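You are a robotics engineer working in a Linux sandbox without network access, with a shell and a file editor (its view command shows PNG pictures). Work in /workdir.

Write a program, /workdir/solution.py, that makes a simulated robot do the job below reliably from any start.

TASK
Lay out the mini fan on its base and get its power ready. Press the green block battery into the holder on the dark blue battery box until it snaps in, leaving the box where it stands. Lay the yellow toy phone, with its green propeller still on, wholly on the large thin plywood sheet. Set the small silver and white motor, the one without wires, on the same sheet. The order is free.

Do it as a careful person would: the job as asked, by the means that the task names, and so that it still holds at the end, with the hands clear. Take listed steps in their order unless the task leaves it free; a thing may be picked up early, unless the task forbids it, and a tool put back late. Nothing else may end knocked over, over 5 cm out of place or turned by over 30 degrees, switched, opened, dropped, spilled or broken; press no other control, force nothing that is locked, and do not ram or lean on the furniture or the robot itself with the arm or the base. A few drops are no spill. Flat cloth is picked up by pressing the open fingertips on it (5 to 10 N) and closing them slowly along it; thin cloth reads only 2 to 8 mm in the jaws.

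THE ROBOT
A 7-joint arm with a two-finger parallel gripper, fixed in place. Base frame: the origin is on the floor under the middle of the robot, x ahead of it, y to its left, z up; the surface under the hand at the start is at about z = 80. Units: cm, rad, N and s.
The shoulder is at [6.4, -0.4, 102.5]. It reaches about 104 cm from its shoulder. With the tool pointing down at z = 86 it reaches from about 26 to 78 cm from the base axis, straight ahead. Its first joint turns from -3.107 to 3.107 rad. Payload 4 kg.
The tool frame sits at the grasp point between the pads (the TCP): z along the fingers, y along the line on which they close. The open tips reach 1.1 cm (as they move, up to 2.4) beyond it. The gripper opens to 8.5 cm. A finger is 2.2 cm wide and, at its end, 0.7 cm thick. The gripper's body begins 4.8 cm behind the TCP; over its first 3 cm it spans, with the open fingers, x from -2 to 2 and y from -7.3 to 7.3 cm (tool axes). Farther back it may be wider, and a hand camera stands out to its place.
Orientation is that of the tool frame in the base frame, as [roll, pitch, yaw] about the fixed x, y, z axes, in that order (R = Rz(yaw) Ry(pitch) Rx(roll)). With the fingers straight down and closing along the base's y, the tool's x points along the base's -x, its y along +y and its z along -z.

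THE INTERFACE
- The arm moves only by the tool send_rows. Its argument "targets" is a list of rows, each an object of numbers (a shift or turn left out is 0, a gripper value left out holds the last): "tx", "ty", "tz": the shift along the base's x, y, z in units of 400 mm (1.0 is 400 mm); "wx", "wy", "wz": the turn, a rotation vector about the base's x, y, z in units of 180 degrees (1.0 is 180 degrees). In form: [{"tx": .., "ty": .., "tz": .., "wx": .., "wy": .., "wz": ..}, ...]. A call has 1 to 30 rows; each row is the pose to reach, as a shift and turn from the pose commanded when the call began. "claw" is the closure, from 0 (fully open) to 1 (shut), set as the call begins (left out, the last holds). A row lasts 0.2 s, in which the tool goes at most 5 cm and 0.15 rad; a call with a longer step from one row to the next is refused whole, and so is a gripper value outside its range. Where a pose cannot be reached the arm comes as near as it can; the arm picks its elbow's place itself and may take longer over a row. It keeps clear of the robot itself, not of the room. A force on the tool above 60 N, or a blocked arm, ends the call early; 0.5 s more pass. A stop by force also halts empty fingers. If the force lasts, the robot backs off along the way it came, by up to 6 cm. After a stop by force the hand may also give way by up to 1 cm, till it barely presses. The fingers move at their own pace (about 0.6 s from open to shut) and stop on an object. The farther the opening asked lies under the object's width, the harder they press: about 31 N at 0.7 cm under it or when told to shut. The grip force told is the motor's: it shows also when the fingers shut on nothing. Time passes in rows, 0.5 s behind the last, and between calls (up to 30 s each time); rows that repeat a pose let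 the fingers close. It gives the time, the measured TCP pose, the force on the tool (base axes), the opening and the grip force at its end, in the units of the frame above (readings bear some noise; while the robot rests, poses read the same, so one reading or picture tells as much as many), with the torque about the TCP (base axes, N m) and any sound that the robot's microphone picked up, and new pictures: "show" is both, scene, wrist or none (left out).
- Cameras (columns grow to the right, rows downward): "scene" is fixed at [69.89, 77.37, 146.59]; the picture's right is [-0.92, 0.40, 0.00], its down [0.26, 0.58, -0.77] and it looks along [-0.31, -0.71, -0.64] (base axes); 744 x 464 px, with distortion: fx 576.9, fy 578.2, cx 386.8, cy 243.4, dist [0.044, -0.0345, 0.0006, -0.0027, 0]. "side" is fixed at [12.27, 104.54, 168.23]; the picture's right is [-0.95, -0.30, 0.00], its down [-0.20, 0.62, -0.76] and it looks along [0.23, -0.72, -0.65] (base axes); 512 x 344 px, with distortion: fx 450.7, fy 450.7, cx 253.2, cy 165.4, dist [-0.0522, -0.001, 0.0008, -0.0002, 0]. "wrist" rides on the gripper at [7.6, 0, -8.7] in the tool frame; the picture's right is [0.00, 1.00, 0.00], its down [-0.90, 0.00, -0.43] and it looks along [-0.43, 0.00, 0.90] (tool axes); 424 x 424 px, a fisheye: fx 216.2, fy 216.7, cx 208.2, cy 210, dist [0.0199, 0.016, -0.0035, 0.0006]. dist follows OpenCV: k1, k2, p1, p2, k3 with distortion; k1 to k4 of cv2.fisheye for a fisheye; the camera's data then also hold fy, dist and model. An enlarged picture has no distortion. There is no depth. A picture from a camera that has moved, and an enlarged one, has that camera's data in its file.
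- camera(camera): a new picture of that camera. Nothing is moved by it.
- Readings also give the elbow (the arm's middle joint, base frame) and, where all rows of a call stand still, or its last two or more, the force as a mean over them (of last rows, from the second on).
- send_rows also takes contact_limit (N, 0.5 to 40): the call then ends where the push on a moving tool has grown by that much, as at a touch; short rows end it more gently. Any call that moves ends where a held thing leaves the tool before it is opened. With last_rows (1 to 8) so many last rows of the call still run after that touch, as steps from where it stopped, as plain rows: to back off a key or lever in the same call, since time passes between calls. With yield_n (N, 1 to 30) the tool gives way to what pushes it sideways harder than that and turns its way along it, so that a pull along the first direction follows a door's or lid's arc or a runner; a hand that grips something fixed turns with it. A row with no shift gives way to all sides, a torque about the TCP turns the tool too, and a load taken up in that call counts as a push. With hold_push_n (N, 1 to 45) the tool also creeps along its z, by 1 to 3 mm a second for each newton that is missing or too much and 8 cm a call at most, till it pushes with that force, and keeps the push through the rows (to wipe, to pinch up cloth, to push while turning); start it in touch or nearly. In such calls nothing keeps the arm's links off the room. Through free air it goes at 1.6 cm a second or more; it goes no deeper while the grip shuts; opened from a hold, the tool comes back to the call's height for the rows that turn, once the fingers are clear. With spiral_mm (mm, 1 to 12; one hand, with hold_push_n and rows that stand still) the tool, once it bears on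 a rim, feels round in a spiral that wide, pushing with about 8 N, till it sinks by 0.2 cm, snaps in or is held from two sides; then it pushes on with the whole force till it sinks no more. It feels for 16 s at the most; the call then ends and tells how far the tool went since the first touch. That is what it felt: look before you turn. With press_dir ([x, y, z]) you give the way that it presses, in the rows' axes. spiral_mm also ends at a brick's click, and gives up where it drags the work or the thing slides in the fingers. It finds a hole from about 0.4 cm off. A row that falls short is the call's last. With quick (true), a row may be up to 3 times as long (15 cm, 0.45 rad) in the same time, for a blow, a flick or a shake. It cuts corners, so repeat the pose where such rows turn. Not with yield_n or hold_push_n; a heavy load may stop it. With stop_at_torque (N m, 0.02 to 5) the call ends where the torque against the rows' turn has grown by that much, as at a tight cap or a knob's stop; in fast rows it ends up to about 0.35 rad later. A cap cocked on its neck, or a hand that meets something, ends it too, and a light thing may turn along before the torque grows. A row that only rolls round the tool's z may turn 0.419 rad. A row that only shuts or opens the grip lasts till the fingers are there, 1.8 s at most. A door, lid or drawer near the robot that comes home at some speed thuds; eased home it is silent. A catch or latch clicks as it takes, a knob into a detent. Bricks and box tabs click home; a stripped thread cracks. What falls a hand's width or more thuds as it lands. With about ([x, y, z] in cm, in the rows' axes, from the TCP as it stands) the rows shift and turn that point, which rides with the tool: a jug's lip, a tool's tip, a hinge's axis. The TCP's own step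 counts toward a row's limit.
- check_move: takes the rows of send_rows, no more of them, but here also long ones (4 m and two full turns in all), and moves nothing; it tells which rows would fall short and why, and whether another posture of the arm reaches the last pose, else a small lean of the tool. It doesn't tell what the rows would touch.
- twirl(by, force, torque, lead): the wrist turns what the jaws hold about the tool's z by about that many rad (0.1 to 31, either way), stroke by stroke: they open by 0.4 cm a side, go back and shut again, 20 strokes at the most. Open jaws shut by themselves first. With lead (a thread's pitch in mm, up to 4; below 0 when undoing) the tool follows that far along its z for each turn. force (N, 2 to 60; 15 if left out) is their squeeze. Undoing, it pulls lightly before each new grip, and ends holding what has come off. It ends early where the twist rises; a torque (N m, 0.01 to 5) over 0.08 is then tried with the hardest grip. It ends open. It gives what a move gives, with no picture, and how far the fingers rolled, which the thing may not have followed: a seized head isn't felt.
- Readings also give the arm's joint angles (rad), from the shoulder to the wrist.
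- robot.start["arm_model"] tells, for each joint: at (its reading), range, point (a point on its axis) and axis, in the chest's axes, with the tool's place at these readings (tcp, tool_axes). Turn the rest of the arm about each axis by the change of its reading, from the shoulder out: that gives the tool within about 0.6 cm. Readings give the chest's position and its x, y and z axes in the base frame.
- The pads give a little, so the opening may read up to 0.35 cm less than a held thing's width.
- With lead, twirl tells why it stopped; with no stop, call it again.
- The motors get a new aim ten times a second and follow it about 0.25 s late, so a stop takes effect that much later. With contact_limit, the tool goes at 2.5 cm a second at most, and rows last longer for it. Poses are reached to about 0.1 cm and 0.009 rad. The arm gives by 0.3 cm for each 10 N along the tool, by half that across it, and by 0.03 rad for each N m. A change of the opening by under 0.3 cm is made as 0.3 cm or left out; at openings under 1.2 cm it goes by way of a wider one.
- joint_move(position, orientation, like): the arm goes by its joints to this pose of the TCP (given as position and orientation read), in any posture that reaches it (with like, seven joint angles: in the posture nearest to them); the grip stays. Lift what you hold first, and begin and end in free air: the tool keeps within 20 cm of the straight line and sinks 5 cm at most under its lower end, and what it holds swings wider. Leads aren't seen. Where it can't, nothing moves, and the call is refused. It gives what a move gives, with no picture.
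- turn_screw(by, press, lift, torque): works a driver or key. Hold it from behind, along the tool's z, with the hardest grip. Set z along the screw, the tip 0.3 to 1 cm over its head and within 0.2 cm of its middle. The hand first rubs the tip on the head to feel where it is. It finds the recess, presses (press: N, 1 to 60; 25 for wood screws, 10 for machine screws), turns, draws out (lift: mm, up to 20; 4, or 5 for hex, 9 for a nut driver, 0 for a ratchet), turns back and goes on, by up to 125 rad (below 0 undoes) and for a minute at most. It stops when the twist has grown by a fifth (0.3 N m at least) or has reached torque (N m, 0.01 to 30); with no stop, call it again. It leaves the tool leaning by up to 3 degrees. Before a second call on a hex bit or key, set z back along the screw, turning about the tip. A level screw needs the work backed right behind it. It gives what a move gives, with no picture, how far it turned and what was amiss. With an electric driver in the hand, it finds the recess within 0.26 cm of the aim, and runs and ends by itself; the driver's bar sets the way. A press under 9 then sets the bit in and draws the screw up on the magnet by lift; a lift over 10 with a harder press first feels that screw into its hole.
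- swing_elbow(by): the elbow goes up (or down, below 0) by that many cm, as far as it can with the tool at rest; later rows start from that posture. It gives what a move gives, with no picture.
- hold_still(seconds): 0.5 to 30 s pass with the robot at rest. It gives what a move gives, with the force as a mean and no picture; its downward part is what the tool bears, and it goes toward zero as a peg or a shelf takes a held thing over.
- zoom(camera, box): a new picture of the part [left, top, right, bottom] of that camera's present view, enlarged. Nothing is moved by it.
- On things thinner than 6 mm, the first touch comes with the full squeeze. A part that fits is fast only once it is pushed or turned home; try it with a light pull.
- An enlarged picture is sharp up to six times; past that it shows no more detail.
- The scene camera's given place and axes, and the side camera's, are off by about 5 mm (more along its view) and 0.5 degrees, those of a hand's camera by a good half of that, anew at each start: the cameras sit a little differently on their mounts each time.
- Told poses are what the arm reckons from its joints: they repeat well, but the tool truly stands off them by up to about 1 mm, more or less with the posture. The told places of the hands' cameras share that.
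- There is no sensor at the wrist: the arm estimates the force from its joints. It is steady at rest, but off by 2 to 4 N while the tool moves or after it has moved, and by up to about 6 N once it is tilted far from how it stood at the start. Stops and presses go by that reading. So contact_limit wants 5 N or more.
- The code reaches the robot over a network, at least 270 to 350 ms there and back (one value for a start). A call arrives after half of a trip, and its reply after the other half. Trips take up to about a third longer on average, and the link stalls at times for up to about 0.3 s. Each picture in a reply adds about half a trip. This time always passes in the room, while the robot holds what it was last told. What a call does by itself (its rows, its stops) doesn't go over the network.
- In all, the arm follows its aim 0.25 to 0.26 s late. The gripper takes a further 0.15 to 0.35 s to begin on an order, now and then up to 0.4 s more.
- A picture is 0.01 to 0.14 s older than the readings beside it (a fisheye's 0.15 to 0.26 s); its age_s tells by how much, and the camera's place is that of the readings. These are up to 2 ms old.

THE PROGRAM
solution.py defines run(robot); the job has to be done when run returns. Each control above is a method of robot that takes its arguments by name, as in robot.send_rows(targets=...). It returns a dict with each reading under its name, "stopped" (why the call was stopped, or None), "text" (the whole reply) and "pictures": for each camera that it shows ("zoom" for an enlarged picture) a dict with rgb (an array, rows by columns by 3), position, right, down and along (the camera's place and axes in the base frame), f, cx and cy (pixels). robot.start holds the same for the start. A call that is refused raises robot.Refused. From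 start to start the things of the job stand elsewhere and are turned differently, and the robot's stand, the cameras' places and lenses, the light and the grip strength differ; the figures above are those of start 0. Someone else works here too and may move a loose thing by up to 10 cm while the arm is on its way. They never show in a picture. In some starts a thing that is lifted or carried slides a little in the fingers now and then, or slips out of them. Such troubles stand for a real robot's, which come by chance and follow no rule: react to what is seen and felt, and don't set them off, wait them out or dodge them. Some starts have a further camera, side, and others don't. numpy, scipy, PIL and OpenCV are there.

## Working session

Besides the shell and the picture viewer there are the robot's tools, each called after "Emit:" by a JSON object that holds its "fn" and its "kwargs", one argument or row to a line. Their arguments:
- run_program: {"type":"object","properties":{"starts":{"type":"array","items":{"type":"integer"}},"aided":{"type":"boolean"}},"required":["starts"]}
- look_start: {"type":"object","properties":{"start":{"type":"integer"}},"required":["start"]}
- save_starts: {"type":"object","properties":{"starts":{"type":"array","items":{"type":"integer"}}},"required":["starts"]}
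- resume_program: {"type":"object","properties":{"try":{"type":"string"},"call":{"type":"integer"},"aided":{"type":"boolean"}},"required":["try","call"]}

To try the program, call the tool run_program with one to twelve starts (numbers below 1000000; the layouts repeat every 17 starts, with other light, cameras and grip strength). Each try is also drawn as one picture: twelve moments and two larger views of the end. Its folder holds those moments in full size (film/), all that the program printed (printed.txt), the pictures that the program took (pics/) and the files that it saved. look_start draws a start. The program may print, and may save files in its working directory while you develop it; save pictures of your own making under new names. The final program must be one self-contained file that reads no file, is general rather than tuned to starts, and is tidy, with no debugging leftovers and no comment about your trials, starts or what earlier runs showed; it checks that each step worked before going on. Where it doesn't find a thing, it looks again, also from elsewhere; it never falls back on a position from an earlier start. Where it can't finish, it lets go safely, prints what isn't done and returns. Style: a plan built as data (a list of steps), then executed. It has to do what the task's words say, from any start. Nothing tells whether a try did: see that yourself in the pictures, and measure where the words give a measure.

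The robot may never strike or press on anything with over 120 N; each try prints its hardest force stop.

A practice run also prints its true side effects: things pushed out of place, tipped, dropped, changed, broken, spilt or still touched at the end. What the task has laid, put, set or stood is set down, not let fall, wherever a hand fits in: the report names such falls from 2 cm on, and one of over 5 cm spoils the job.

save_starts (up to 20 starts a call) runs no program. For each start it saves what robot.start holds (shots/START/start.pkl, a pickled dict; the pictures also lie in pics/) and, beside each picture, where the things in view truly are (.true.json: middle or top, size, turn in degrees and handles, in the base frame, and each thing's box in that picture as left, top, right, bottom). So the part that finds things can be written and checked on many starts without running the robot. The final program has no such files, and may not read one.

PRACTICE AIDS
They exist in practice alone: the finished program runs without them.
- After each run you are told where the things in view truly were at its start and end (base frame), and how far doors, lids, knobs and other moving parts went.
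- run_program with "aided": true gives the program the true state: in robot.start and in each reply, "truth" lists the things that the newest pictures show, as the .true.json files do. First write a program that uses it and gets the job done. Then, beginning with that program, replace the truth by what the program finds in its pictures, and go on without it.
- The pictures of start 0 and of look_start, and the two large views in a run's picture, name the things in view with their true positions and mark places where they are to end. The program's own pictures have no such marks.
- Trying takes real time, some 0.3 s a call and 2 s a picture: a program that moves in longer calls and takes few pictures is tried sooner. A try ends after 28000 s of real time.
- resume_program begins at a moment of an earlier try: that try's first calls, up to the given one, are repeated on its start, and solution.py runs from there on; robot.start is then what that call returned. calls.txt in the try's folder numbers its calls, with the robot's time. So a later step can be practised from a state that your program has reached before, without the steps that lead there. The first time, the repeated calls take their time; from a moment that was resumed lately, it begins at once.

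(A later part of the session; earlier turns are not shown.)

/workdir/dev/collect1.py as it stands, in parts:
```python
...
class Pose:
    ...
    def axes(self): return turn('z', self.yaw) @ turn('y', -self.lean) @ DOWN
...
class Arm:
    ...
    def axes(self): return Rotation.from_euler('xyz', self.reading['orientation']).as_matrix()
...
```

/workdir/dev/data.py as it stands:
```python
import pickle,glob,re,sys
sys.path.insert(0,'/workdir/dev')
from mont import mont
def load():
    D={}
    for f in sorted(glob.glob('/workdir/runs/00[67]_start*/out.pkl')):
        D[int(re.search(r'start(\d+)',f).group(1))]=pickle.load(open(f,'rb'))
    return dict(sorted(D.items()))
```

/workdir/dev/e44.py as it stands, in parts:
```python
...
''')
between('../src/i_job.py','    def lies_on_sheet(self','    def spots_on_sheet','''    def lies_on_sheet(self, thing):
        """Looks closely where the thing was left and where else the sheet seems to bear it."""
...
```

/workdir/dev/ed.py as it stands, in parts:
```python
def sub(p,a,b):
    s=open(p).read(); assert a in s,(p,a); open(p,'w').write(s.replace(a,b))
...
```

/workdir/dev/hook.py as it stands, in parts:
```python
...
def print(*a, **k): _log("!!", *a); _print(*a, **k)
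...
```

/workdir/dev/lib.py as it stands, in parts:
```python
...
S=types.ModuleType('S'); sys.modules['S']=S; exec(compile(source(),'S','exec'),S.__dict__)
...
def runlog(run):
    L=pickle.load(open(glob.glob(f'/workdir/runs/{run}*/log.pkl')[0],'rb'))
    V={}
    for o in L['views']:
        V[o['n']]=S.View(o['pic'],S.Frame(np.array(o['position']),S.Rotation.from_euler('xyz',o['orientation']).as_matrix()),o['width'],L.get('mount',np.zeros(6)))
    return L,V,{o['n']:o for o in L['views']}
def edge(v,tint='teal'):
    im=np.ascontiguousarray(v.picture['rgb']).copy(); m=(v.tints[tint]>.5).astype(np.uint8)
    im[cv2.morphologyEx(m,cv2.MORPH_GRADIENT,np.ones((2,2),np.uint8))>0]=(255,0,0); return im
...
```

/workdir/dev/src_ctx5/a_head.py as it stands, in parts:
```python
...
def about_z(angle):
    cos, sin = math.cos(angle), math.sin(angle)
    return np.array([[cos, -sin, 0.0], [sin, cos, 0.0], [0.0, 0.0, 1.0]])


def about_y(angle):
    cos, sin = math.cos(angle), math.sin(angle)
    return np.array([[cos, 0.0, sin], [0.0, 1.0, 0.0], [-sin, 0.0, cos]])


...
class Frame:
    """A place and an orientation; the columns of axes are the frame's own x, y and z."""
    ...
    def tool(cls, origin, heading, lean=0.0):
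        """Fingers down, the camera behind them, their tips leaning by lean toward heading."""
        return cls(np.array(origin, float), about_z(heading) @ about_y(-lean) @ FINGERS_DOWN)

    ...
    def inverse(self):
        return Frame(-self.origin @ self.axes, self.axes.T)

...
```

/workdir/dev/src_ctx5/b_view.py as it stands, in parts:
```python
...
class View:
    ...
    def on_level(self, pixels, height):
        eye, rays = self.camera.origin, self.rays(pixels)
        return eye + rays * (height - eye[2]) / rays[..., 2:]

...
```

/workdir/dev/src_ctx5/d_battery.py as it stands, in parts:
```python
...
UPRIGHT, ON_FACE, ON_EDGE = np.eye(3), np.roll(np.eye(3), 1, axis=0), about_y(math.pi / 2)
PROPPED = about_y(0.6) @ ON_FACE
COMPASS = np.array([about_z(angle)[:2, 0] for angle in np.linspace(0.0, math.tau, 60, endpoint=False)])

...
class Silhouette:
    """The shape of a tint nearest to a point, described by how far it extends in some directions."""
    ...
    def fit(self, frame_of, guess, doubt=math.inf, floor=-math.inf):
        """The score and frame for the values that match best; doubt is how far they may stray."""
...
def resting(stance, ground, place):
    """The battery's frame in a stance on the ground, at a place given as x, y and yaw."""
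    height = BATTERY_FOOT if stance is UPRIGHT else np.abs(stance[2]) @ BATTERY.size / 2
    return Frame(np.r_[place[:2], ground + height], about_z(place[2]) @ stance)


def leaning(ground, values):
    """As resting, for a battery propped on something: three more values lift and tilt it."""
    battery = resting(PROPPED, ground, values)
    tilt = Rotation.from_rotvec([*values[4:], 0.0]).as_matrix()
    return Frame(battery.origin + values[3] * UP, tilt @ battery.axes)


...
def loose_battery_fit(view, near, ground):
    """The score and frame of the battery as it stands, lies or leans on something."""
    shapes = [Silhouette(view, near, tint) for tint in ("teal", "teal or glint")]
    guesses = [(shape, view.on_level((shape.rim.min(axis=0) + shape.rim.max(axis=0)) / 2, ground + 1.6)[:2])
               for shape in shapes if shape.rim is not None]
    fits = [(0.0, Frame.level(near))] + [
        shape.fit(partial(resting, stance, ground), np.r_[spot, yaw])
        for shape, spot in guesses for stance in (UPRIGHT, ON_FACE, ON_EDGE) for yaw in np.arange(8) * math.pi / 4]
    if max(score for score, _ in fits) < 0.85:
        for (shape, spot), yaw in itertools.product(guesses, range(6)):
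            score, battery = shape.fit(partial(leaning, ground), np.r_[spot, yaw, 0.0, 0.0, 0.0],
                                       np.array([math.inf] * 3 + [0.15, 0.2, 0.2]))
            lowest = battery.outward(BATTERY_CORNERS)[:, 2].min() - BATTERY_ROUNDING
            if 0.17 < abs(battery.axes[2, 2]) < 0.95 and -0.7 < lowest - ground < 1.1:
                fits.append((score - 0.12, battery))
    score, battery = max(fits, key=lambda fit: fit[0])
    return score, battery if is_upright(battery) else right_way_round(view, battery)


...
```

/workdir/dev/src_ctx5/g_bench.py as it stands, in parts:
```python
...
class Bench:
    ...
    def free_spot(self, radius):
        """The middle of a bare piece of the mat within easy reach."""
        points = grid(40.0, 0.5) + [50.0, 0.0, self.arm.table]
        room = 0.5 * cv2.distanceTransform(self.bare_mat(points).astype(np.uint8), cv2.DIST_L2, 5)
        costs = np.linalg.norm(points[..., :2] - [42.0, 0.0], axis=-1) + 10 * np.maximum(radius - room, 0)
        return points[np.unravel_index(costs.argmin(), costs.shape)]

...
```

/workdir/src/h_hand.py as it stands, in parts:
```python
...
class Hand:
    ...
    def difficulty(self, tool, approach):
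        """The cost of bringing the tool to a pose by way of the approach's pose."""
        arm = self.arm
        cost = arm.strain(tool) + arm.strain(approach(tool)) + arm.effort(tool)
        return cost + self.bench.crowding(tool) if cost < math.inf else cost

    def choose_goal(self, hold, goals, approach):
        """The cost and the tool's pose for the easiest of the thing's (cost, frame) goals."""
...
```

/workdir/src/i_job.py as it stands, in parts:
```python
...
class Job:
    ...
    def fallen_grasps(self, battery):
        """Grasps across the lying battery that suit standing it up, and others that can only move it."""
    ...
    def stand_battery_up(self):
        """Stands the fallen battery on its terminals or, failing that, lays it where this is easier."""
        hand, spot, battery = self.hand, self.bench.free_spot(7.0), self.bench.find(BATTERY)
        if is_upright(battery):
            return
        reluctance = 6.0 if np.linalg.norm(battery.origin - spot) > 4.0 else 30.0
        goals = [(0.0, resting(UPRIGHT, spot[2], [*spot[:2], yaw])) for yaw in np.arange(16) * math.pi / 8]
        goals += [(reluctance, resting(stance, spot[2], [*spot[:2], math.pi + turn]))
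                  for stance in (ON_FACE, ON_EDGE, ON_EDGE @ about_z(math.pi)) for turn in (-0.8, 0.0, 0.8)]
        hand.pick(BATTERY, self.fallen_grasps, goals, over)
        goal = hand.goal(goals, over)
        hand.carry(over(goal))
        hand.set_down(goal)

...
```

View /workdir/runs/026_start112/film.png

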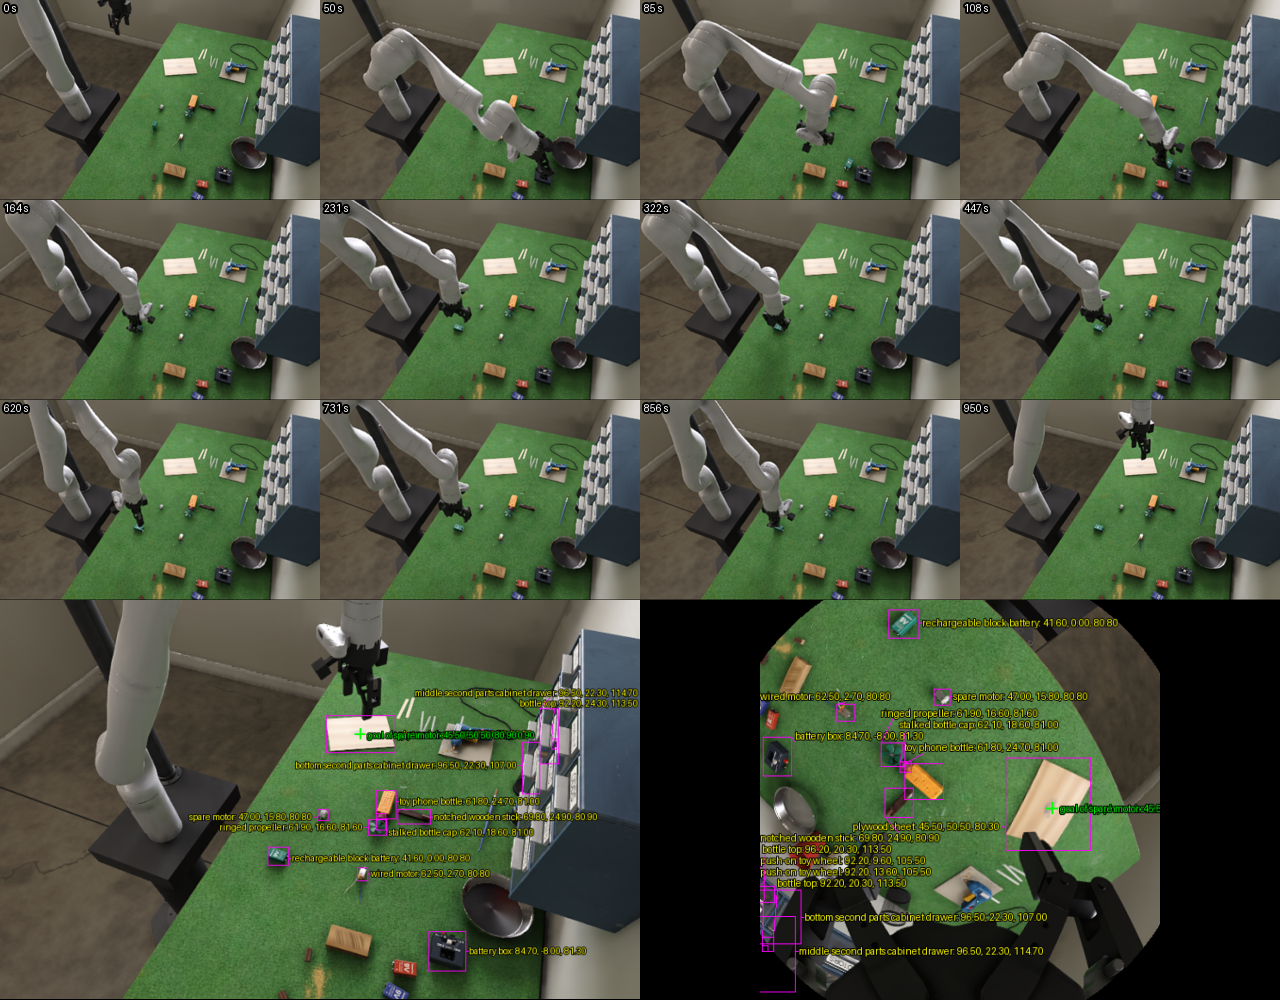

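```bash
cd /workdir; cat dev/lib.py | head -60; ls dev/*.py | tr '\n' ' '; cut -c1-170 runs/026_start2107/log.txt | sed -n 12,110p
```

```text
import sys,glob,pickle,types,time
sys.path.insert(0,'/workdir/dev')
import numpy as np, cv2
from data import load, mont
np.set_printoptions(precision=2,suppress=True,linewidth=200)
def source(): return ''.join(open(f).read() for f in sorted(glob.glob('/workdir/src/*.py')))
S=types.ModuleType('S'); sys.modules['S']=S; exec(compile(source(),'S','exec'),S.__dict__)
M0=pickle.load(open('/workdir/dev/mounts.pkl','rb'))
def mkview(o,s,out=None):
    m=M0[s][:6].copy(); m[3:]*=-1
    return S.View(o['pic'],S.Frame(np.array(o['position']),S.Rotation.from_euler('xyz',o['orientation']).as_matrix()),o['width'],m)
def truth(T,name):
    t=T[name]; c=np.array(t['centre'],float); y=np.radians(t['yaw'])
    if name=='toy phone bottle': y+=np.pi; c=c-0.6*np.array([np.cos(y),np.sin(y),0])
    return S.Frame.level(c,y)
def runlog(run):
    L=pickle.load(open(glob.glob(f'/workdir/runs/{run}*/log.pkl')[0],'rb'))
    V={}
    for o in L['views']:
        V[o['n']]=S.View(o['pic'],S.Frame(np.array(o['position']),S.Rotation.from_euler('xyz',o['orientation']).as_matrix()),o['width'],L.get('mount',np.zeros(6)))
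    return L,V,{o['n']:o for o in L['views']}
def edge(v,tint='teal'):
    im=np.ascontiguousarray(v.picture['rgb']).copy(); m=(v.tints[tint]>.5).astype(np.uint8)
    im[cv2.morphologyEx(m,cv2.MORPH_GRADIENT,np.ones((2,2),np.uint8))>0]=(255,0,0); return im
def showmask(v,z):
    im=np.ascontiguousarray(v.picture['rgb']).copy(); P=np.r_[v.tool.origin[:2],z]+S.grid(25,.1); sh=v.shows(P)
    e=cv2.morphologyEx(sh.astype(np.uint8),cv2.MORPH_GRADIENT,np.ones((2,2),np.uint8))>0
    for u,w in v.project(P[e]).round().astype(int):
        if 0<=u<im.shape[1] and 0<=w<im.shape[0]: cv2.circle(im,(int(u),int(w)),1,(255,0,255),-1)
    return im
dev/base.py dev/collect1.py dev/data.py dev/e40.py dev/e41.py dev/e42.py dev/e43.py dev/e44.py dev/e45.py dev/e46.py dev/ed.py dev/hook.py dev/lib.py dev/mont.py dev/motion0.py dev/stats.py dev/summ.py dev/t1.py dev/t10.py dev/t11.py dev/t12.py dev/t2.py dev/t20.py dev/t21.py dev/t22.py dev/t23.py dev/t24.py dev/t25.py dev/t26.py dev/t27.py dev/t28.py dev/t29.py dev/t3.py dev/t30.py dev/t31.py dev/t32.py dev/t33.py dev/t34.py dev/t35.py dev/t36.py dev/t4.py dev/t40.py dev/t41.py dev/t42.py dev/t5.py dev/t6.py dev/t7.py dev/t8.py dev/t9.py dev/unused.py dev/v.py dev/vis0.py [ 33  74] WAY block battery rows 9 bow 6.0 over 0.07 -> 0.03 mid [49.8, 9.5, 89.6] cpu 0.02
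[ 35  78] !! DROP: at 0.4
[ 36  80] !! Setback in 'press the battery into the holder until it snaps in': the block battery slipped out of the fingers
[ 40  85] fit battery box 0.66 [62.8, 1.4, 82.6] 0.96 
[ 40  85]   seat fit 0.82 [-2.4, 1.61, -0.01]
[ 40  85]   seat fit 0.8 [-2.19, 1.47, -0.01]
[ 40  85]   seat fit 0.77 [-1.99, 1.36, -0.02]
[ 40  85] in holder False
[ 42  87] fit battery 0.85 [58.9, 4.0, 81.9] LYING 
[ 44  90] fit battery 0.69 [59.3, 3.7, 82.6] upright 
[ 44  90] fit battery 0.66 [59.8, 3.0, 85.2] LYING 
[ 46  93] fit battery box 0.67 [62.9, 1.4, 82.6] 0.96 
[ 46  93]   seat fit 0.82 [-2.42, 1.59, -0.01]
[ 46  93]   seat fit 0.79 [-2.2, 1.45, -0.01]
[ 46  93]   seat fit 0.76 [-2.0, 1.35, -0.02]
[ 46  93] in holder False
[ 48  95] fit battery 0.71 [59.2, 3.8, 82.6] upright 
[ 48  95] fit battery 0.66 [59.9, 3.0, 85.3] LYING 
[ 50  98] fit battery 0.74 [59.2, 3.7, 82.6] upright 
[ 50  98] fit battery 0.69 [60.1, 3.6, 84.6] LYING 
[ 52 100] fit battery 0.52 [58.4, 4.2, 80.9] LYING 
[ 52 100] fit battery 0.0 [59.2, 3.7, 82.0] upright 
[ 52 100] !! Setback in 'press the battery into the holder until it snaps in': the block battery is no longer where it was
[ 57 110] fit battery box 0.66 [62.9, 1.3, 82.6] 0.96 
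[ 57 110]   seat fit 0.41 [-3.63, 0.98, 0.02]
[ 57 110]   seat fit 0.44 [-3.55, 0.74, 0.02]
[ 57 110]   seat fit 1.0 [-3.94, 2.2, -3.0]
[ 57 110] in holder False
[ 59 113] fit battery 0.74 [58.7, 4.1, 82.1] LYING 
[ 59 113] fit battery 0.34 [58.4, 3.3, 84.4] LYING 
[ 61 116] fit battery 0.85 [58.7, 4.1, 82.1] LYING 
[ 61 116] fit battery 0.35 [58.3, 3.3, 84.4] LYING 
[ 63 121] fit battery 0.74 [59.3, 3.7, 82.6] upright 
[ 63 121] fit battery 0.0 [58.7, 4.1, 82.0] upright 
[ 65 124] fit battery 0.61 [58.5, 4.0, 81.6] LYING 
[ 65 124] fit battery 0.02 [59.9, 3.9, 84.5] LYING 
[ 70 137]   felt 0.04 z 83.28 F [1.0, -2.0, 0.0] 
[ 71 139] !! Setback in 'press the battery into the holder until it snaps in': the fingers did not close on the block battery
[ 76 153] UNFOLD [-0.2, 0.4, 0.0, 1.0, -0.0, 1.6, -2.7]
[ 78 156] fit battery box 0.66 [62.9, 1.4, 82.6] 0.96 
[ 78 156]   seat fit 0.66 [-3.32, 1.52, 0.0]
[ 78 156]   seat fit 0.66 [-3.25, 1.43, -0.2]
[ 78 156]   seat fit 0.61 [-3.09, 1.2, 0.0]
[ 78 156] in holder False
[ 80 158] fit battery 0.85 [58.6, 4.0, 82.4] LYING 
[ 80 158] fit battery 0.29 [58.3, 3.3, 84.0] LYING 
[ 82 162] fit battery 0.85 [58.6, 4.1, 82.2] LYING 
[ 82 162] fit battery 0.35 [58.3, 3.3, 84.4] LYING 
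[ 84 167] fit battery 0.74 [59.3, 3.7, 82.6] upright 
[ 84 167] fit battery 0.67 [60.1, 3.6, 84.7] LYING 
[ 86 171] fit battery 0.61 [58.4, 4.0, 81.4] LYING 
[ 86 171] fit battery 0.01 [59.9, 3.9, 84.5] LYING 
[ 88 174] fit battery 0.84 [58.9, 3.9, 81.7] LYING 
[ 88 174] fit battery 0.33 [59.6, 3.3, 84.5] LYING 
[ 90 177] fit battery 0.61 [59.4, 3.7, 82.6] upright 
[ 90 177] fit battery 0.0 [58.9, 3.9, 82.0] upright 
[ 93 183] fit battery 0.6 [58.4, 4.0, 81.4] LYING 
[ 93 183] fit battery 0.0 [59.4, 3.7, 82.0] upright 
[ 93 183] !! Setback in 'press the battery into the holder until it snaps in': the block battery is no longer where it was
[ 97 191] fit battery box 0.65 [62.9, 1.3, 82.6] 0.96 
[ 97 191]   seat fit 0.7 [-2.86, 0.72, 0.01]
[ 97 191]   seat fit 0.71 [-2.7, 0.48, 0.0]
[ 97 191]   seat fit 0.72 [-2.55, 0.24, 0.0]
[ 97 191] in holder False
[ 99 193] fit battery 0.66 [58.8, 4.2, 81.8] LYING 
[ 99 193] fit battery 0.46 [59.0, 2.4, 85.4] LYING 
[101 196] fit battery 0.66 [58.8, 4.2, 81.8] LYING 
[101 196] fit battery 0.44 [58.9, 2.4, 85.4] LYING 
[103 200] fit battery 0.74 [59.2, 3.7, 82.6] upright 
[103 200] fit battery 0.69 [60.2, 3.6, 84.7] LYING 
[105 204] fit battery 0.61 [58.5, 4.0, 81.6] LYING 
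[105 204] fit battery 0.46 [60.1, 3.9, 84.4] LYING 
[107 208] fit battery 0.83 [58.9, 3.9, 81.8] LYING 
[107 208] fit battery 0.15 [59.7, 3.3, 84.6] LYING 
[109 210] fit battery 0.53 [58.4, 4.3, 80.9] LYING 
[109 210] fit battery 0.0 [58.9, 3.9, 82.0] upright 
[109 210] !! Setback in 'press the battery into the holder until it snaps in': the block battery is no longer where it was
[114 220] fit battery box 0.66 [62.9, 1.4, 82.6] 0.96 
[114 220]   seat fit 0.38 [-3.67, 1.0, 0.02]
[114 220]   seat fit 0.43 [-3.73, 0.67, 0.0]
[114 220]   seat fit 0.45 [-3.53, 0.55, 0.02]
[114 220] in holder False
[116 222] fit battery 0.85 [58.6, 4.1, 82.2] LYING 
[116 222] fit battery 0.27 [58.3, 3.2, 84.3] LYING 
[118 225] fit battery 0.75 [58.7, 4.1, 82.1] LYING 
[118 225] fit battery 0.36 [58.3, 3.3, 84.4] LYING 
[120 230] fit battery 0.74 [59.3, 3.7, 82.6] upright 
[120 230] fit battery 0.67 [59.7, 3.0, 84.7] LYING 
[122 234] fit battery 0.61 [58.5, 4.0, 81.5] LYING 
[122 234] fit battery 0.69 [60.7, 4.1, 85.4] LYING 
[124 237] fit battery 0.85 [58.7, 4.2, 82.1] LYING 
[124 237] fit battery 0.54 [60.2, 4.6, 84.8] LYING 
[126 242] fit battery 0.74 [59.3, 3.7, 82.6] upright 
[126 242] fit battery 0.0 [58.7, 4.2, 82.0] upright 
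[126 242] !! Setback in 'press the battery into the holder until it snaps in': the block battery does not keep its place
[130 248] fit battery box 0.67 [62.9, 1.3, 82.6] 0.96 
[130 248]   seat fit 0.83 [-2.41, 1.56, -0.01]
[130 248]   seat fit 0.8 [-2.19, 1.42, -0.02]
[130 248]   seat fit 0.76 [-2.0, 1.3, -0.02]
```

```bash
cd /workdir; cat dev/t35.py
```

```text
from lib import *
import sys
run=sys.argv[1]; L,V,O=runlog(run)
ims=[]
for n in map(int,sys.argv[2:]):
    k=min(V,key=lambda k:abs(k-n)); im=cv2.resize(np.ascontiguousarray(V[k].picture['rgb']),(400,400)); cv2.putText(im,str(k),(5,20),0,.7,(255,255,0),2); ims.append(im)
while len(ims)%4 and len(ims)>4: ims.append(np.zeros_like(ims[0]))
cv2.imwrite('/workdir/dev/o.png',np.vstack([np.hstack(ims[i:i+4]) for i in range(0,len(ims),4)])[...,::-1])
```

```bash
cd /workdir/dev; python t35.py 026_start2107 40 42 44 50 52 59 61 63 65 80 86 88
```

```text
(no output)
```

View /workdir/dev/o.png

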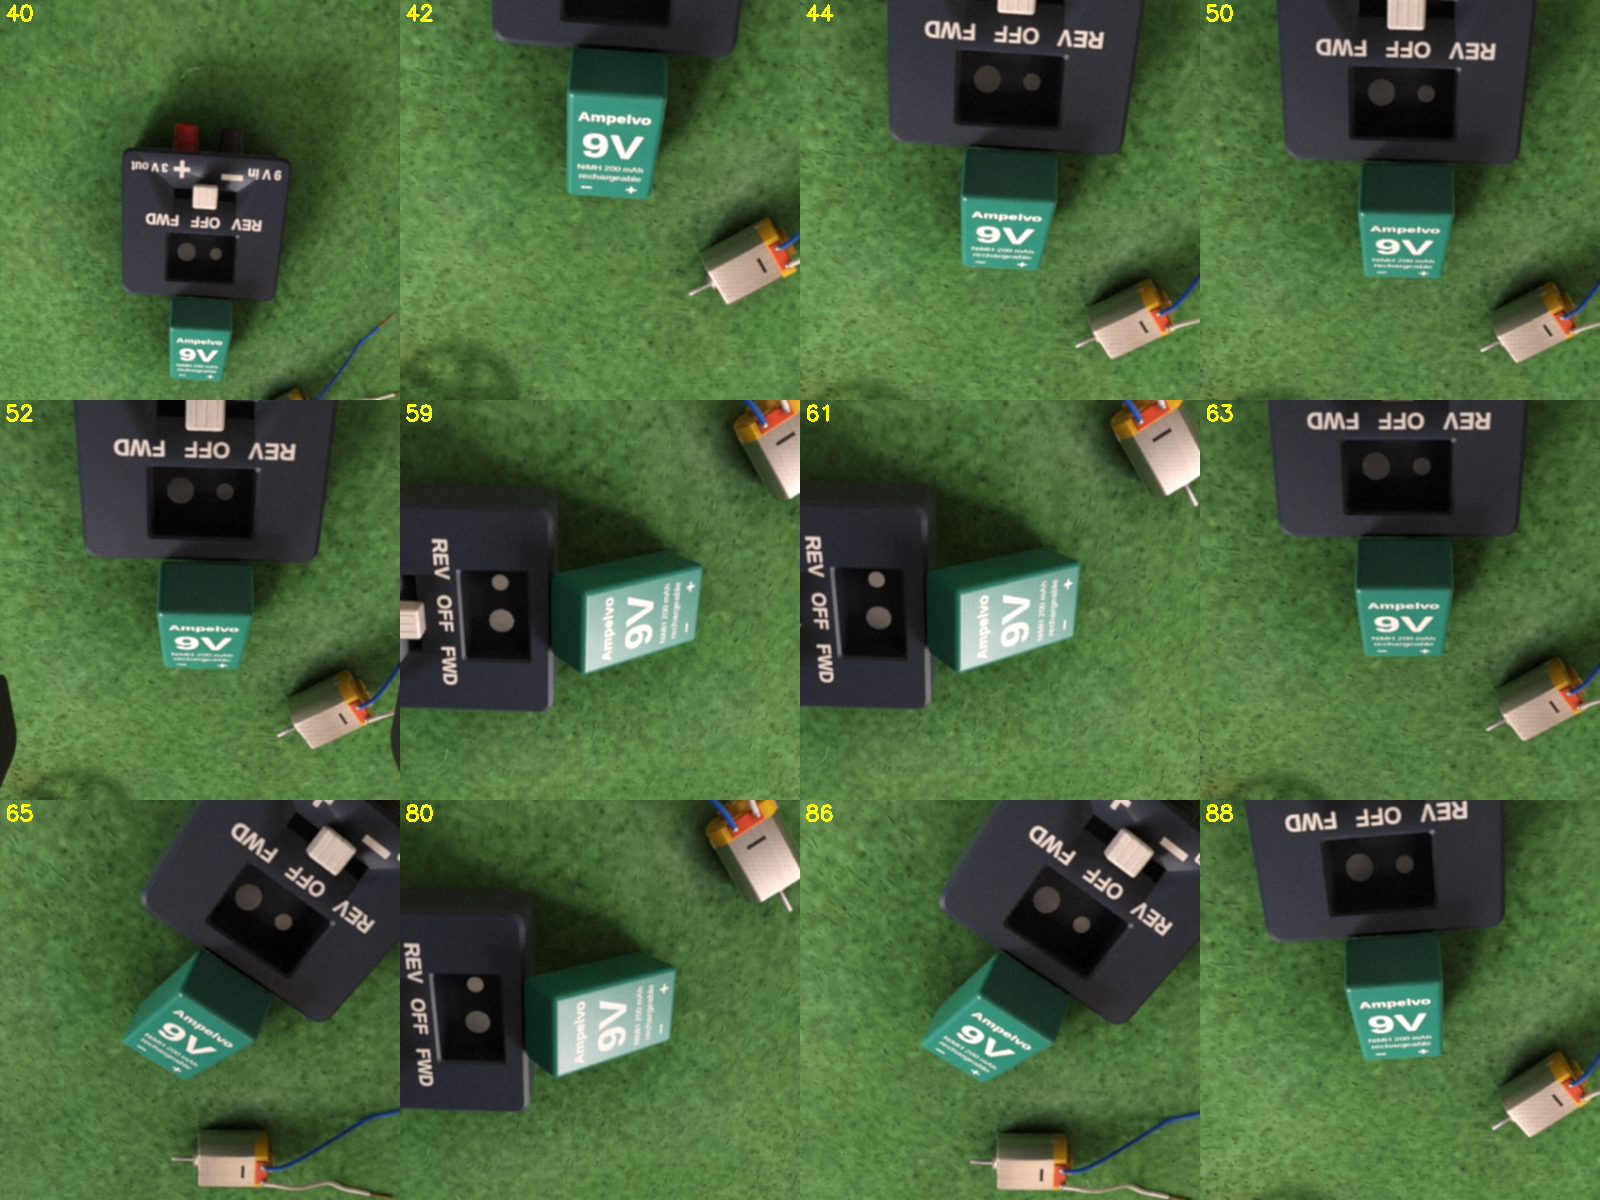

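```bash
cd /workdir/dev; for f in t34 t36 t40 t41 t42; do echo "== $f"; head -c 1300 $f.py; echo; done; ls ../shots | head -30 | tr '\n' ' '
```

```text
== t34
from lib import *
ims=[]
for run in ('017_start105','017_start110'):
    L,V,O=runlog(run)
    for n in sorted(V):
        if any(f[0]=='held_battery_fit' for f in O[n].get('fits',[])): ims.append(cv2.resize(edge(V[n]),(480,480)))
cv2.imwrite('/workdir/dev/o.png',np.hstack(ims)[...,::-1])

== t36
from lib import *
for run in ('018_start9','018_start0'):
    L,V,O=runlog(run)
    for n in sorted(V)[:40]:
        f=[f for f in O[n].get('fits',[]) if f[1]=='toy phone']
        if not f or len(O[n]['fits'])>1: continue
        t=O[n]['truth']['toy phone bottle']; c=np.array(t['centre'])
        out=[]
        for look in (S.PHONE,S.PHONE_ON_EDGE):
            sc,fr=S.outline_fit(look,V[n],f[0][3]+[0,0,look.level-S.PHONE.level],3)
            out.append(f'{sc:.2f} {fr.inward(c)[:2]}')
        print(run,n,c[2],*out)

== t40
from lib import *
L,V,O=runlog('022_start2101')
o=O[140]; f=[x for x in o['fits'] if x[2]>0.5][-1]; bat=S.Frame(f[3],f[4]); print(bat.origin,'\n',bat.axes)
import glob
st=pickle.load(open(glob.glob('/workdir/shots/10/start.pkl')[0],'rb'))
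class R: start=st
j=S.Job(R); j.arm.table=80.0; j.arm.bench_back=104.0
j.bench.overview=[v for n,v in V.items() if v.picture.get('model')=='fisheye'][:3]; j.bench.last_view=V[140]
print('shoulder',j.arm.shoulder)
spot=j.bench.free_spot(7.0)
import math
for yaw in np.arange(12)*math.pi/6:
    b=S.Frame(bat.origin,S.about_z(yaw)@bat.axes)
    goals=[(0.0,S.resting(S.UPRIGHT,spot[2],[*spot[:2],y])) for y in np.arange(16)*math.pi/8]+[(6,S.resting(s,spot[2],[*spot[:2],math.pi+t])) for s in (S.ON_FACE,S.ON_EDGE) for t in (-.8,0,.8)]
    try:
        t=time.time(); g=j.hand.choose_grasp(b,j.fallen_grasps(b),goals,S.over); print(round(yaw,2),'head',round(g.tool.yaw,2),'lean',round(g.tool.lean,2),'w',g.width,'cost',round(g.cost,1),round(time.time()-t,2))
    except S.Setback as e: print(round(yaw,2),e)

== t41
from lib import *
ims=[]
for run,ns in (('023_start2101',(73,78,118,122)),('023_start2109',(43,48,50,74))):
    L,V,O=runlog(run)
    for n in ns:
        im=cv2.resize(edge(V[n]),(330,330)); cv2.putText(im,str(n),(3,20),0,.7,(255,255,0),2); ims.append(im)
cv2.imwrite('o.png',np.vstack([np.hstack(ims[:4]),np.hstack(ims[4:])])[...,::-1])

== t42
from lib import *
import glob
# distribution of the lowest corner for the leaning fits that led to good picks
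for f in sorted(glob.glob('/workdir/runs/0[12]*/log.pkl')):
    L=pickle.load(open(f,'rb')); out=[]
    for o in L['views']:
        for x in o.get('fits',[]):
            if x[0]=='loose_battery_fit' and x[2]>0.7 and 0.17<abs(x[4][2,2])<0.95:
                out.append((o['n'],round(x[2],2),round(float(S.Frame(x[3],x[4]).outward(S.BATTERY_CORNERS)[:,2].min()-.2-L.get('table',80)),1)))
    if out: print(f.split('/')[3],out[:5])

0 1 10 11 12 13 14 15 16 2 3 4 5 6 7 8 9 
```

```bash
cd /workdir/dev; cat > t50.py <<'E'
from lib import *
import math
L,V,O=runlog('026_start112')
st=pickle.load(open('/workdir/shots/10/start.pkl','rb'))
class R: start=st
j=S.Job(R); j.arm.table=80.0; j.arm.bench_back=103.0
j.bench.overview=[v for n,v in V.items() if v.picture.get('model')=='fisheye'][:3]; j.bench.last_view=V[21]
j.with_clutter=lambda g,w,h:g
print('shoulder',j.arm.shoulder, j.bench.free_spot(7.0))
j.bench.crowding=lambda t:0.0
for spot in ([36,0,80],[41.5,0,80],[44.5,-2.5,80],[48,-5,80],[42,-10,80],[52,0,80]):
  spot=np.array(spot,float)
  goals=[(0.0,S.resting(S.UPRIGHT,spot[2],[*spot[:2],y])) for y in np.arange(16)*math.pi/8]
  for name,stance in (('face',S.ON_FACE),('edge',S.ON_EDGE)):
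    out=[]
    for yaw in np.arange(12)*math.pi/6:
        b=S.resting(stance,80,[*spot[:2],yaw])
        cs=[]
        for g in j.fallen_grasps(b):
            c=g.cost+j.hand.difficulty(g.tool,j.arm.cleared)
            if c<math.inf: cs.append(c+j.hand.choose_goal(g.tool.inverse()@b,goals,S.over)[0])
        out.append(round(min(cs,default=math.inf),1))
    print(spot[:2],name,out)
E
python t50.py
cat > t51.py <<'E'
from lib import *
import math, itertools
from functools import partial
L,V,O=runlog('026_start2107')
def leaning(stance, ground, values):
    b=S.resting(stance,ground,values); tilt=S.Rotation.from_rotvec([*values[4:],0.0]).as_matrix()
    return S.Frame(b.origin+values[3]*S.UP,tilt@b.axes)
near=np.array([58.8,4.0,82.0]); g=L['table']
for n in (42,44,50,52,59,63,65,80,86,88):
    v=V[n]; shapes=[S.Silhouette(v,near,t) for t in ('teal','teal or glint')]
    gs=[(s,v.on_level((s.rim.min(0)+s.rim.max(0))/2,g+1.6)[:2]) for s in shapes if s.rim is not None]
    out=[]
    for a in (0.6,-0.6,-1.0):
        st=S.about_y(a)@S.ON_FACE; fits=[]
        for (s,spot),yaw in itertools.product(gs,range(6)):
            fits.append(s.fit(partial(leaning,st,g),np.r_[spot,yaw,0,0,0],np.array([math.inf]*3+[.15,.2,.2])))
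        sc,b=max(fits,key=lambda f:f[0]); out.append(f'{sc:.2f} {b.origin} z{b.axes[:,2]}')
    print(n,' | '.join(out))
E
python t51.py
```

```text
shoulder [  5.99  -0.02 102.48] [41.5  0.  80. ]
[36.  0.] face [2.4, 2.3, 2.3, 2.3, 3.1, inf, inf, inf, 3.2, 2.4, 2.4, 2.4]
[36.  0.] edge [2.4, 2.4, 2.4, 2.4, 3.2, inf, inf, inf, 3.3, 2.4, 2.4, 2.4]
[41.5  0. ] face [1.9, 1.9, 1.9, 1.9, 1.9, inf, inf, inf, 1.9, 1.9, 1.9, 1.9]
[41.5  0. ] edge [2.0, 1.9, 1.9, 1.9, 1.9, inf, inf, inf, 2.0, 2.0, 2.0, 2.0]
[44.5 -2.5] face [1.7, 1.7, 1.7, 1.7, 1.7, 3.0, inf, 2.5, 1.7, 1.7, 1.7, 1.7]
[44.5 -2.5] edge [1.7, 1.7, 1.7, 1.7, 1.7, 3.0, inf, 2.5, 1.8, 1.8, 1.8, 1.8]
[48. -5.] face [1.6, 1.5, 1.5, 1.5, 1.5, 1.9, 2.4, 1.6, 1.6, 1.6, 1.5, 1.5]
[48. -5.] edge [1.6, 1.6, 1.6, 1.6, 1.6, 2.0, 2.4, 1.7, 1.6, 1.6, 1.6, 1.6]
[ 42. -10.] face [1.7, 1.7, 1.7, 1.7, 2.1, inf, inf, 2.1, 1.8, 1.8, 1.8, 1.7]
[ 42. -10.] edge [1.8, 1.8, 1.8, 1.8, 2.1, inf, inf, 2.2, 1.8, 1.8, 1.8, 1.8]
[52.  0.] face [1.5, 1.5, 1.5, 1.4, 1.4, 1.5, 2.2, 1.5, 1.5, 1.5, 1.5, 1.5]
[52.  0.] edge [1.6, 1.6, 1.5, 1.5, 1.5, 1.5, 2.2, 1.6, 1.6, 1.6, 1.6, 1.6]
42 0.97 [58.92  3.97 81.88] z[-0.79  0.56 -0.27] | 0.98 [58.69  4.11 82.12] z[ 0.66 -0.47  0.58] | 0.93 [60.19  3.36 88.53] z[ 0.08 -0.11  0.99]
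44 0.82 [57.94  4.52 79.84] z[-0.81  0.58 -0.12] | 0.98 [58.72  4.08 82.18] z[ 0.66 -0.46  0.59] | 0.93 [60.05  3.04 85.28] z[ 0.36 -0.04  0.93]
50 0.80 [57.18  5.07 77.93] z[ 0.74 -0.55 -0.38] | 0.97 [58.7   4.09 82.14] z[ 0.66 -0.46  0.6 ] | 0.97 [58.74  4.06 82.27] z[ 0.65 -0.46  0.61]
52 0.72 [56.9   5.24 77.83] z[ 0.72 -0.52 -0.46] | 0.98 [58.7   4.06 82.17] z[ 0.66 -0.46  0.6 ] | 0.98 [58.73  4.04 82.25] z[ 0.65 -0.45  0.61]
59 0.86 [58.7   4.08 82.07] z[-0.7   0.47 -0.54] | 0.96 [58.66  4.08 82.09] z[ 0.67 -0.47  0.58] | 0.96 [58.64  4.05 82.18] z[ 0.66 -0.47  0.59]
63 0.80 [57.33  5.05 78.1 ] z[ 0.76 -0.55 -0.36] | 0.98 [58.72  4.09 82.16] z[ 0.66 -0.46  0.59] | 0.98 [58.76  4.06 82.27] z[ 0.65 -0.46  0.6 ]
65 0.72 [58.45  4.01 81.44] z[-0.7   0.58 -0.42] | 0.98 [58.76  4.12 82.24] z[ 0.66 -0.46  0.59] | 0.98 [58.81  4.12 82.35] z[ 0.66 -0.45  0.6 ]
80 0.96 [58.68  4.08 82.17] z[ 0.67 -0.47  0.58] | 0.97 [58.62  3.99 82.41] z[ 0.63 -0.47  0.62] | 0.97 [58.61  3.98 82.44] z[ 0.63 -0.47  0.62]
86 0.72 [58.45  4.   81.44] z[-0.7   0.58 -0.42] | 0.97 [58.74  4.11 82.21] z[ 0.66 -0.46  0.59] | 0.80 [60.12  3.71 84.77] z[0.42 0.25 0.87]
88 0.96 [58.94  3.92 81.75] z[-0.78  0.55 -0.28] | 0.98 [58.7   4.1  82.14] z[ 0.66 -0.47  0.59] | 0.95 [60.1   3.19 85.39] z[ 0.14 -0.31  0.94]
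```

```bash
cd /workdir; python - <<'E'
import sys; sys.path.insert(0,'dev')
from ed import sub, between
p='src/d_battery.py'
sub(p,"PROPPED = about_y(0.6) @ ON_FACE\n","PROPPED = [about_y(slope) @ ON_FACE for slope in (-0.6, 0.6)]  # with the terminals down or up\n")
sub(p,'''def leaning(ground, values):''','''def leaning(stance, ground, values):''')
sub(p,'''    battery = resting(PROPPED, ground, values)''','''    battery = resting(stance, ground, values)''')
sub(p,'''        for (shape, spot), yaw in itertools.product(guesses, range(6)):
            score, battery = shape.fit(partial(leaning, ground), np.r_[spot, yaw, 0.0, 0.0, 0.0],''','''        for (shape, spot), stance, yaw in itertools.product(guesses, PROPPED, range(6)):
            score, battery = shape.fit(partial(leaning, stance, ground), np.r_[spot, yaw, 0.0, 0.0, 0.0],''')
p='src/i_job.py'
sub(p,'''        goals += [(reluctance, resting(stance, spot[2], [*spot[:2], math.pi + turn]))
                  for stance in (ON_FACE, ON_EDGE, ON_EDGE @ about_z(math.pi)) for turn in (-0.8, 0.0, 0.8)]
''','''        goals += [(reluctance, resting(stance, spot[2], [*spot[:2], yaw]))  # terminals toward the robot or aside
                  for stance in (ON_FACE, ON_EDGE, ON_EDGE @ about_z(math.pi)) for yaw in np.linspace(-1.6, 1.6, 5)]
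''')
E
cd dev; cat > t52.py <<'E'
from lib import *
import glob, sys
from multiprocessing import Pool
def one(f):
    L,V,O=runlog(f.split('/')[3]); out=[]; tot=0
    if 'table' not in L: return 0,out
    for n,o in O.items():
        fs=[x for x in o.get('fits',[]) if x[0]=='loose_battery_fit']
        if not fs: continue
        tot+=1
        x=fs[0]
        if x[2]>=0.87 or x[2]<0.3: continue
        g=L['table']+(0.6 if False else 0)
        sc,b=S.loose_battery_fit(V[n],np.r_[x[3][:2],g+2],g)
        if np.linalg.norm(b.origin-x[3])>0.15 or abs(b.axes[2,2]-x[4][2,2])>0.1:
            out.append(f"{f.split('/')[3]} {n} old {x[2]:.2f} {x[3]} zz {x[4][2,2]:.2f} new {sc:.2f} {b.origin} zz {b.axes[2,2]:.2f}")
    return tot,out
if __name__=='__main__':
    fs=[f for f in sorted(glob.glob('/workdir/runs/0[12]*/log.pkl')) if int(f.split('/')[3][:3])>=17]
    with Pool(4) as p: R=p.map(one,fs)
    print(sum(r[0] for r in R))
    for r in R:
        for l in r[1][:9]: print(l)
E
nproc; time python t52.py
```

```text
2
698
020_start2012 40 old 0.78 [41.69 12.7  80.95] zz 0.00 new 0.81 [42.02 12.45 82.17] zz 0.40
022_start2101 221 old 0.60 [86.89 -7.74 83.75] zz 0.28 new 0.01 [89.21 -7.38 81.3 ] zz -0.00
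022_start2101 223 old 0.61 [86.68 -7.76 83.94] zz 0.35 new 0.04 [89.27 -7.37 81.3 ] zz -0.00
022_start2101 229 old 0.60 [86.56 -7.77 84.06] zz 0.37 new 0.03 [89.29 -7.37 81.3 ] zz -0.00
022_start2101 231 old 0.60 [86.62 -7.93 83.82] zz 0.48 new 0.04 [89.28 -7.37 81.3 ] zz -0.00
022_start2101 239 old 0.60 [86.93 -7.7  83.72] zz 0.29 new 0.02 [89.24 -7.35 81.3 ] zz -0.00
022_start2101 253 old 0.59 [86.95 -7.68 83.74] zz 0.31 new 0.02 [89.29 -7.33 81.3 ] zz -0.00
022_start2101 255 old 0.61 [86.62 -7.75 84.  ] zz 0.38 new 0.02 [89.25 -7.36 81.3 ] zz -0.00
022_start2101 261 old 0.49 [87.15 -7.71 83.42] zz 0.32 new 0.01 [89.26 -7.34 81.3 ] zz -0.00
022_start2101 269 old 0.60 [87.04 -7.71 83.63] zz 0.30 new 0.02 [89.29 -7.4  81.3 ] zz -0.00
022_start2102 42 old 0.78 [62.39 11.69 82.85] zz 0.22 new 0.76 [62.02 12.08 80.91] zz 0.00
022_start2102 48 old 0.72 [62.95 10.93 82.63] zz 0.93 new 0.73 [61.86 12.16 80.91] zz 0.00
023_start2101 43 old 0.80 [76.18 -7.87 78.76] zz 0.20 new 0.80 [75.28 -8.5  82.48] zz 0.76
023_start2101 92 old 0.39 [85.66 -9.64 84.28] zz 0.83 new 0.00 [85.66 -9.64 81.99] zz 1.00
023_start2101 94 old 0.75 [83.99 -9.06 85.54] zz -0.86 new 0.00 [83.99 -9.06 81.99] zz 1.00
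023_start2101 96 old 0.77 [84.48 -9.23 85.15] zz 0.85 new 0.00 [84.48 -9.23 81.99] zz 1.00
023_start2101 120 old 0.81 [94.22 -8.08 77.6 ] zz 0.78 new 0.60 [90.17 -8.38 80.85] zz 0.00
023_start2101 122 old 0.74 [93.96 -8.05 77.74] zz 0.93 new 0.61 [90.17 -8.39 80.85] zz 0.00
023_start2102 42 old 0.75 [69.5  10.9  82.41] zz -0.89 new 0.75 [69.29 10.93 82.2 ] zz -0.84
023_start2109 43 old 0.37 [75.02  4.74 80.01] zz -0.93 new 0.69 [73.31  5.45 81.33] zz 0.00
023_start2109 50 old 0.73 [75.86  5.82 79.76] zz -0.28 new 0.50 [73.1   5.14 82.78] zz 0.64
023_start2109 67 old 0.59 [73.12  6.21 80.99] zz 0.42 new 0.57 [72.4   5.73 81.81] zz 0.51
023_start2109 128 old 0.79 [72.6   4.99 83.11] zz 0.40 new 0.80 [72.    4.99 83.51] zz 0.80
023_start2109 143 old 0.69 [72.74  4.17 84.15] zz -0.95 new 0.45 [74.1   4.87 82.6 ] zz 1.00
023_start2109 145 old 0.54 [73.17  4.31 83.78] zz -0.92 new 0.41 [73.51  4.45 83.42] zz 0.94
023_start2109 161 old 0.61 [75.48  5.29 80.88] zz 0.00 new 0.64 [73.76  5.64 83.28] zz 0.58
023_start2109 236 old 0.36 [52.91 22.95 85.47] zz 0.58 new 0.40 [51.73 21.41 80.88] zz 0.00
023_start2109 247 old 0.49 [53.12 20.1  85.2 ] zz 0.91 new 0.44 [51.64 21.77 80.88] zz 0.00
023_start2111 44 old 0.83 [63.49  4.05 82.21] zz 0.44 new 0.85 [63.44  4.03 82.06] zz 0.41
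026_start112 70 old 0.66 [41.44  0.06 80.8 ] zz 0.00 new 0.67 [41.81  0.08 82.51] zz 0.48
026_start112 301 old 0.59 [41.16  1.52 83.28] zz 0.52 new 0.65 [41.28  0.02 80.8 ] zz 0.00
026_start112 315 old 0.72 [41.32  0.06 80.8 ] zz 0.00 new 0.75 [41.72  0.09 82.33] zz 0.46
026_start112 440 old 0.55 [41.23  1.57 83.27] zz 0.51 new 0.57 [41.36  0.04 80.8 ] zz 0.00
026_start112 473 old 0.63 [41.45  0.1  80.8 ] zz 0.00 new 0.65 [41.87  0.12 82.67] zz 0.49
026_start112 475 old 0.70 [41.44  0.09 80.8 ] zz 0.00 new 0.72 [41.83  0.11 82.31] zz 0.45
026_start112 495 old 0.71 [41.57  0.06 80.8 ] zz 0.00 new 0.71 [41.88  0.07 82.37] zz 0.47
026_start2107 42 old 0.85 [58.92  3.97 81.87] zz -0.27 new 0.86 [58.69  4.11 82.12] zz 0.58
026_start2107 44 old 0.69 [59.27  3.74 82.62] zz 1.00 new 0.86 [58.72  4.08 82.18] zz 0.59
026_start2107 48 old 0.71 [59.25  3.78 82.62] zz 1.00 new 0.86 [58.71  4.12 82.17] zz 0.59
026_start2107 50 old 0.74 [59.24  3.7  82.62] zz 1.00 new 0.86 [58.7   4.09 82.16] zz 0.59
026_start2107 52 old 0.52 [58.38  4.25 80.9 ] zz 0.00 new 0.86 [58.7   4.06 82.17] zz 0.60
026_start2107 63 old 0.74 [59.25  3.71 82.62] zz 1.00 new 0.86 [58.72  4.09 82.16] zz 0.59
026_start2107 65 old 0.61 [58.5   4.   81.55] zz -0.45 new 0.86 [58.76  4.12 82.25] zz 0.59
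026_start2107 84 old 0.74 [59.26  3.71 82.62] zz 1.00 new 0.86 [58.73  4.08 82.17] zz 0.60
026_start2107 86 old 0.61 [58.44  4.   81.43] zz -0.43 new 0.85 [58.74  4.11 82.21] zz 0.59
real	1m51.695s
user	2m17.926s
sys	0m2.544s
```

```bash
cd /workdir/dev; cat > t53.py <<'E'
from lib import *
ims=[]
for run,ns in (('026_start112',(70,199,315,473)),('020_start2012',(40,)),('022_start2102',(42,)),('023_start2111',(44,))):
    L,V,O=runlog(run)
    for n in ns:
        for t in ('teal','teal or glint'):
            im=cv2.resize(edge(V[n],t),(330,330)); cv2.putText(im,f'{n} {t}',(3,20),0,.7,(255,255,0),2); ims.append(im)
while len(ims)%4: ims.append(np.zeros_like(ims[0]))
cv2.imwrite('o.png',np.vstack([np.hstack(ims[i:i+4]) for i in range(0,len(ims),4)])[...,::-1])
E
python t53.py
```

```text
(no output)
```

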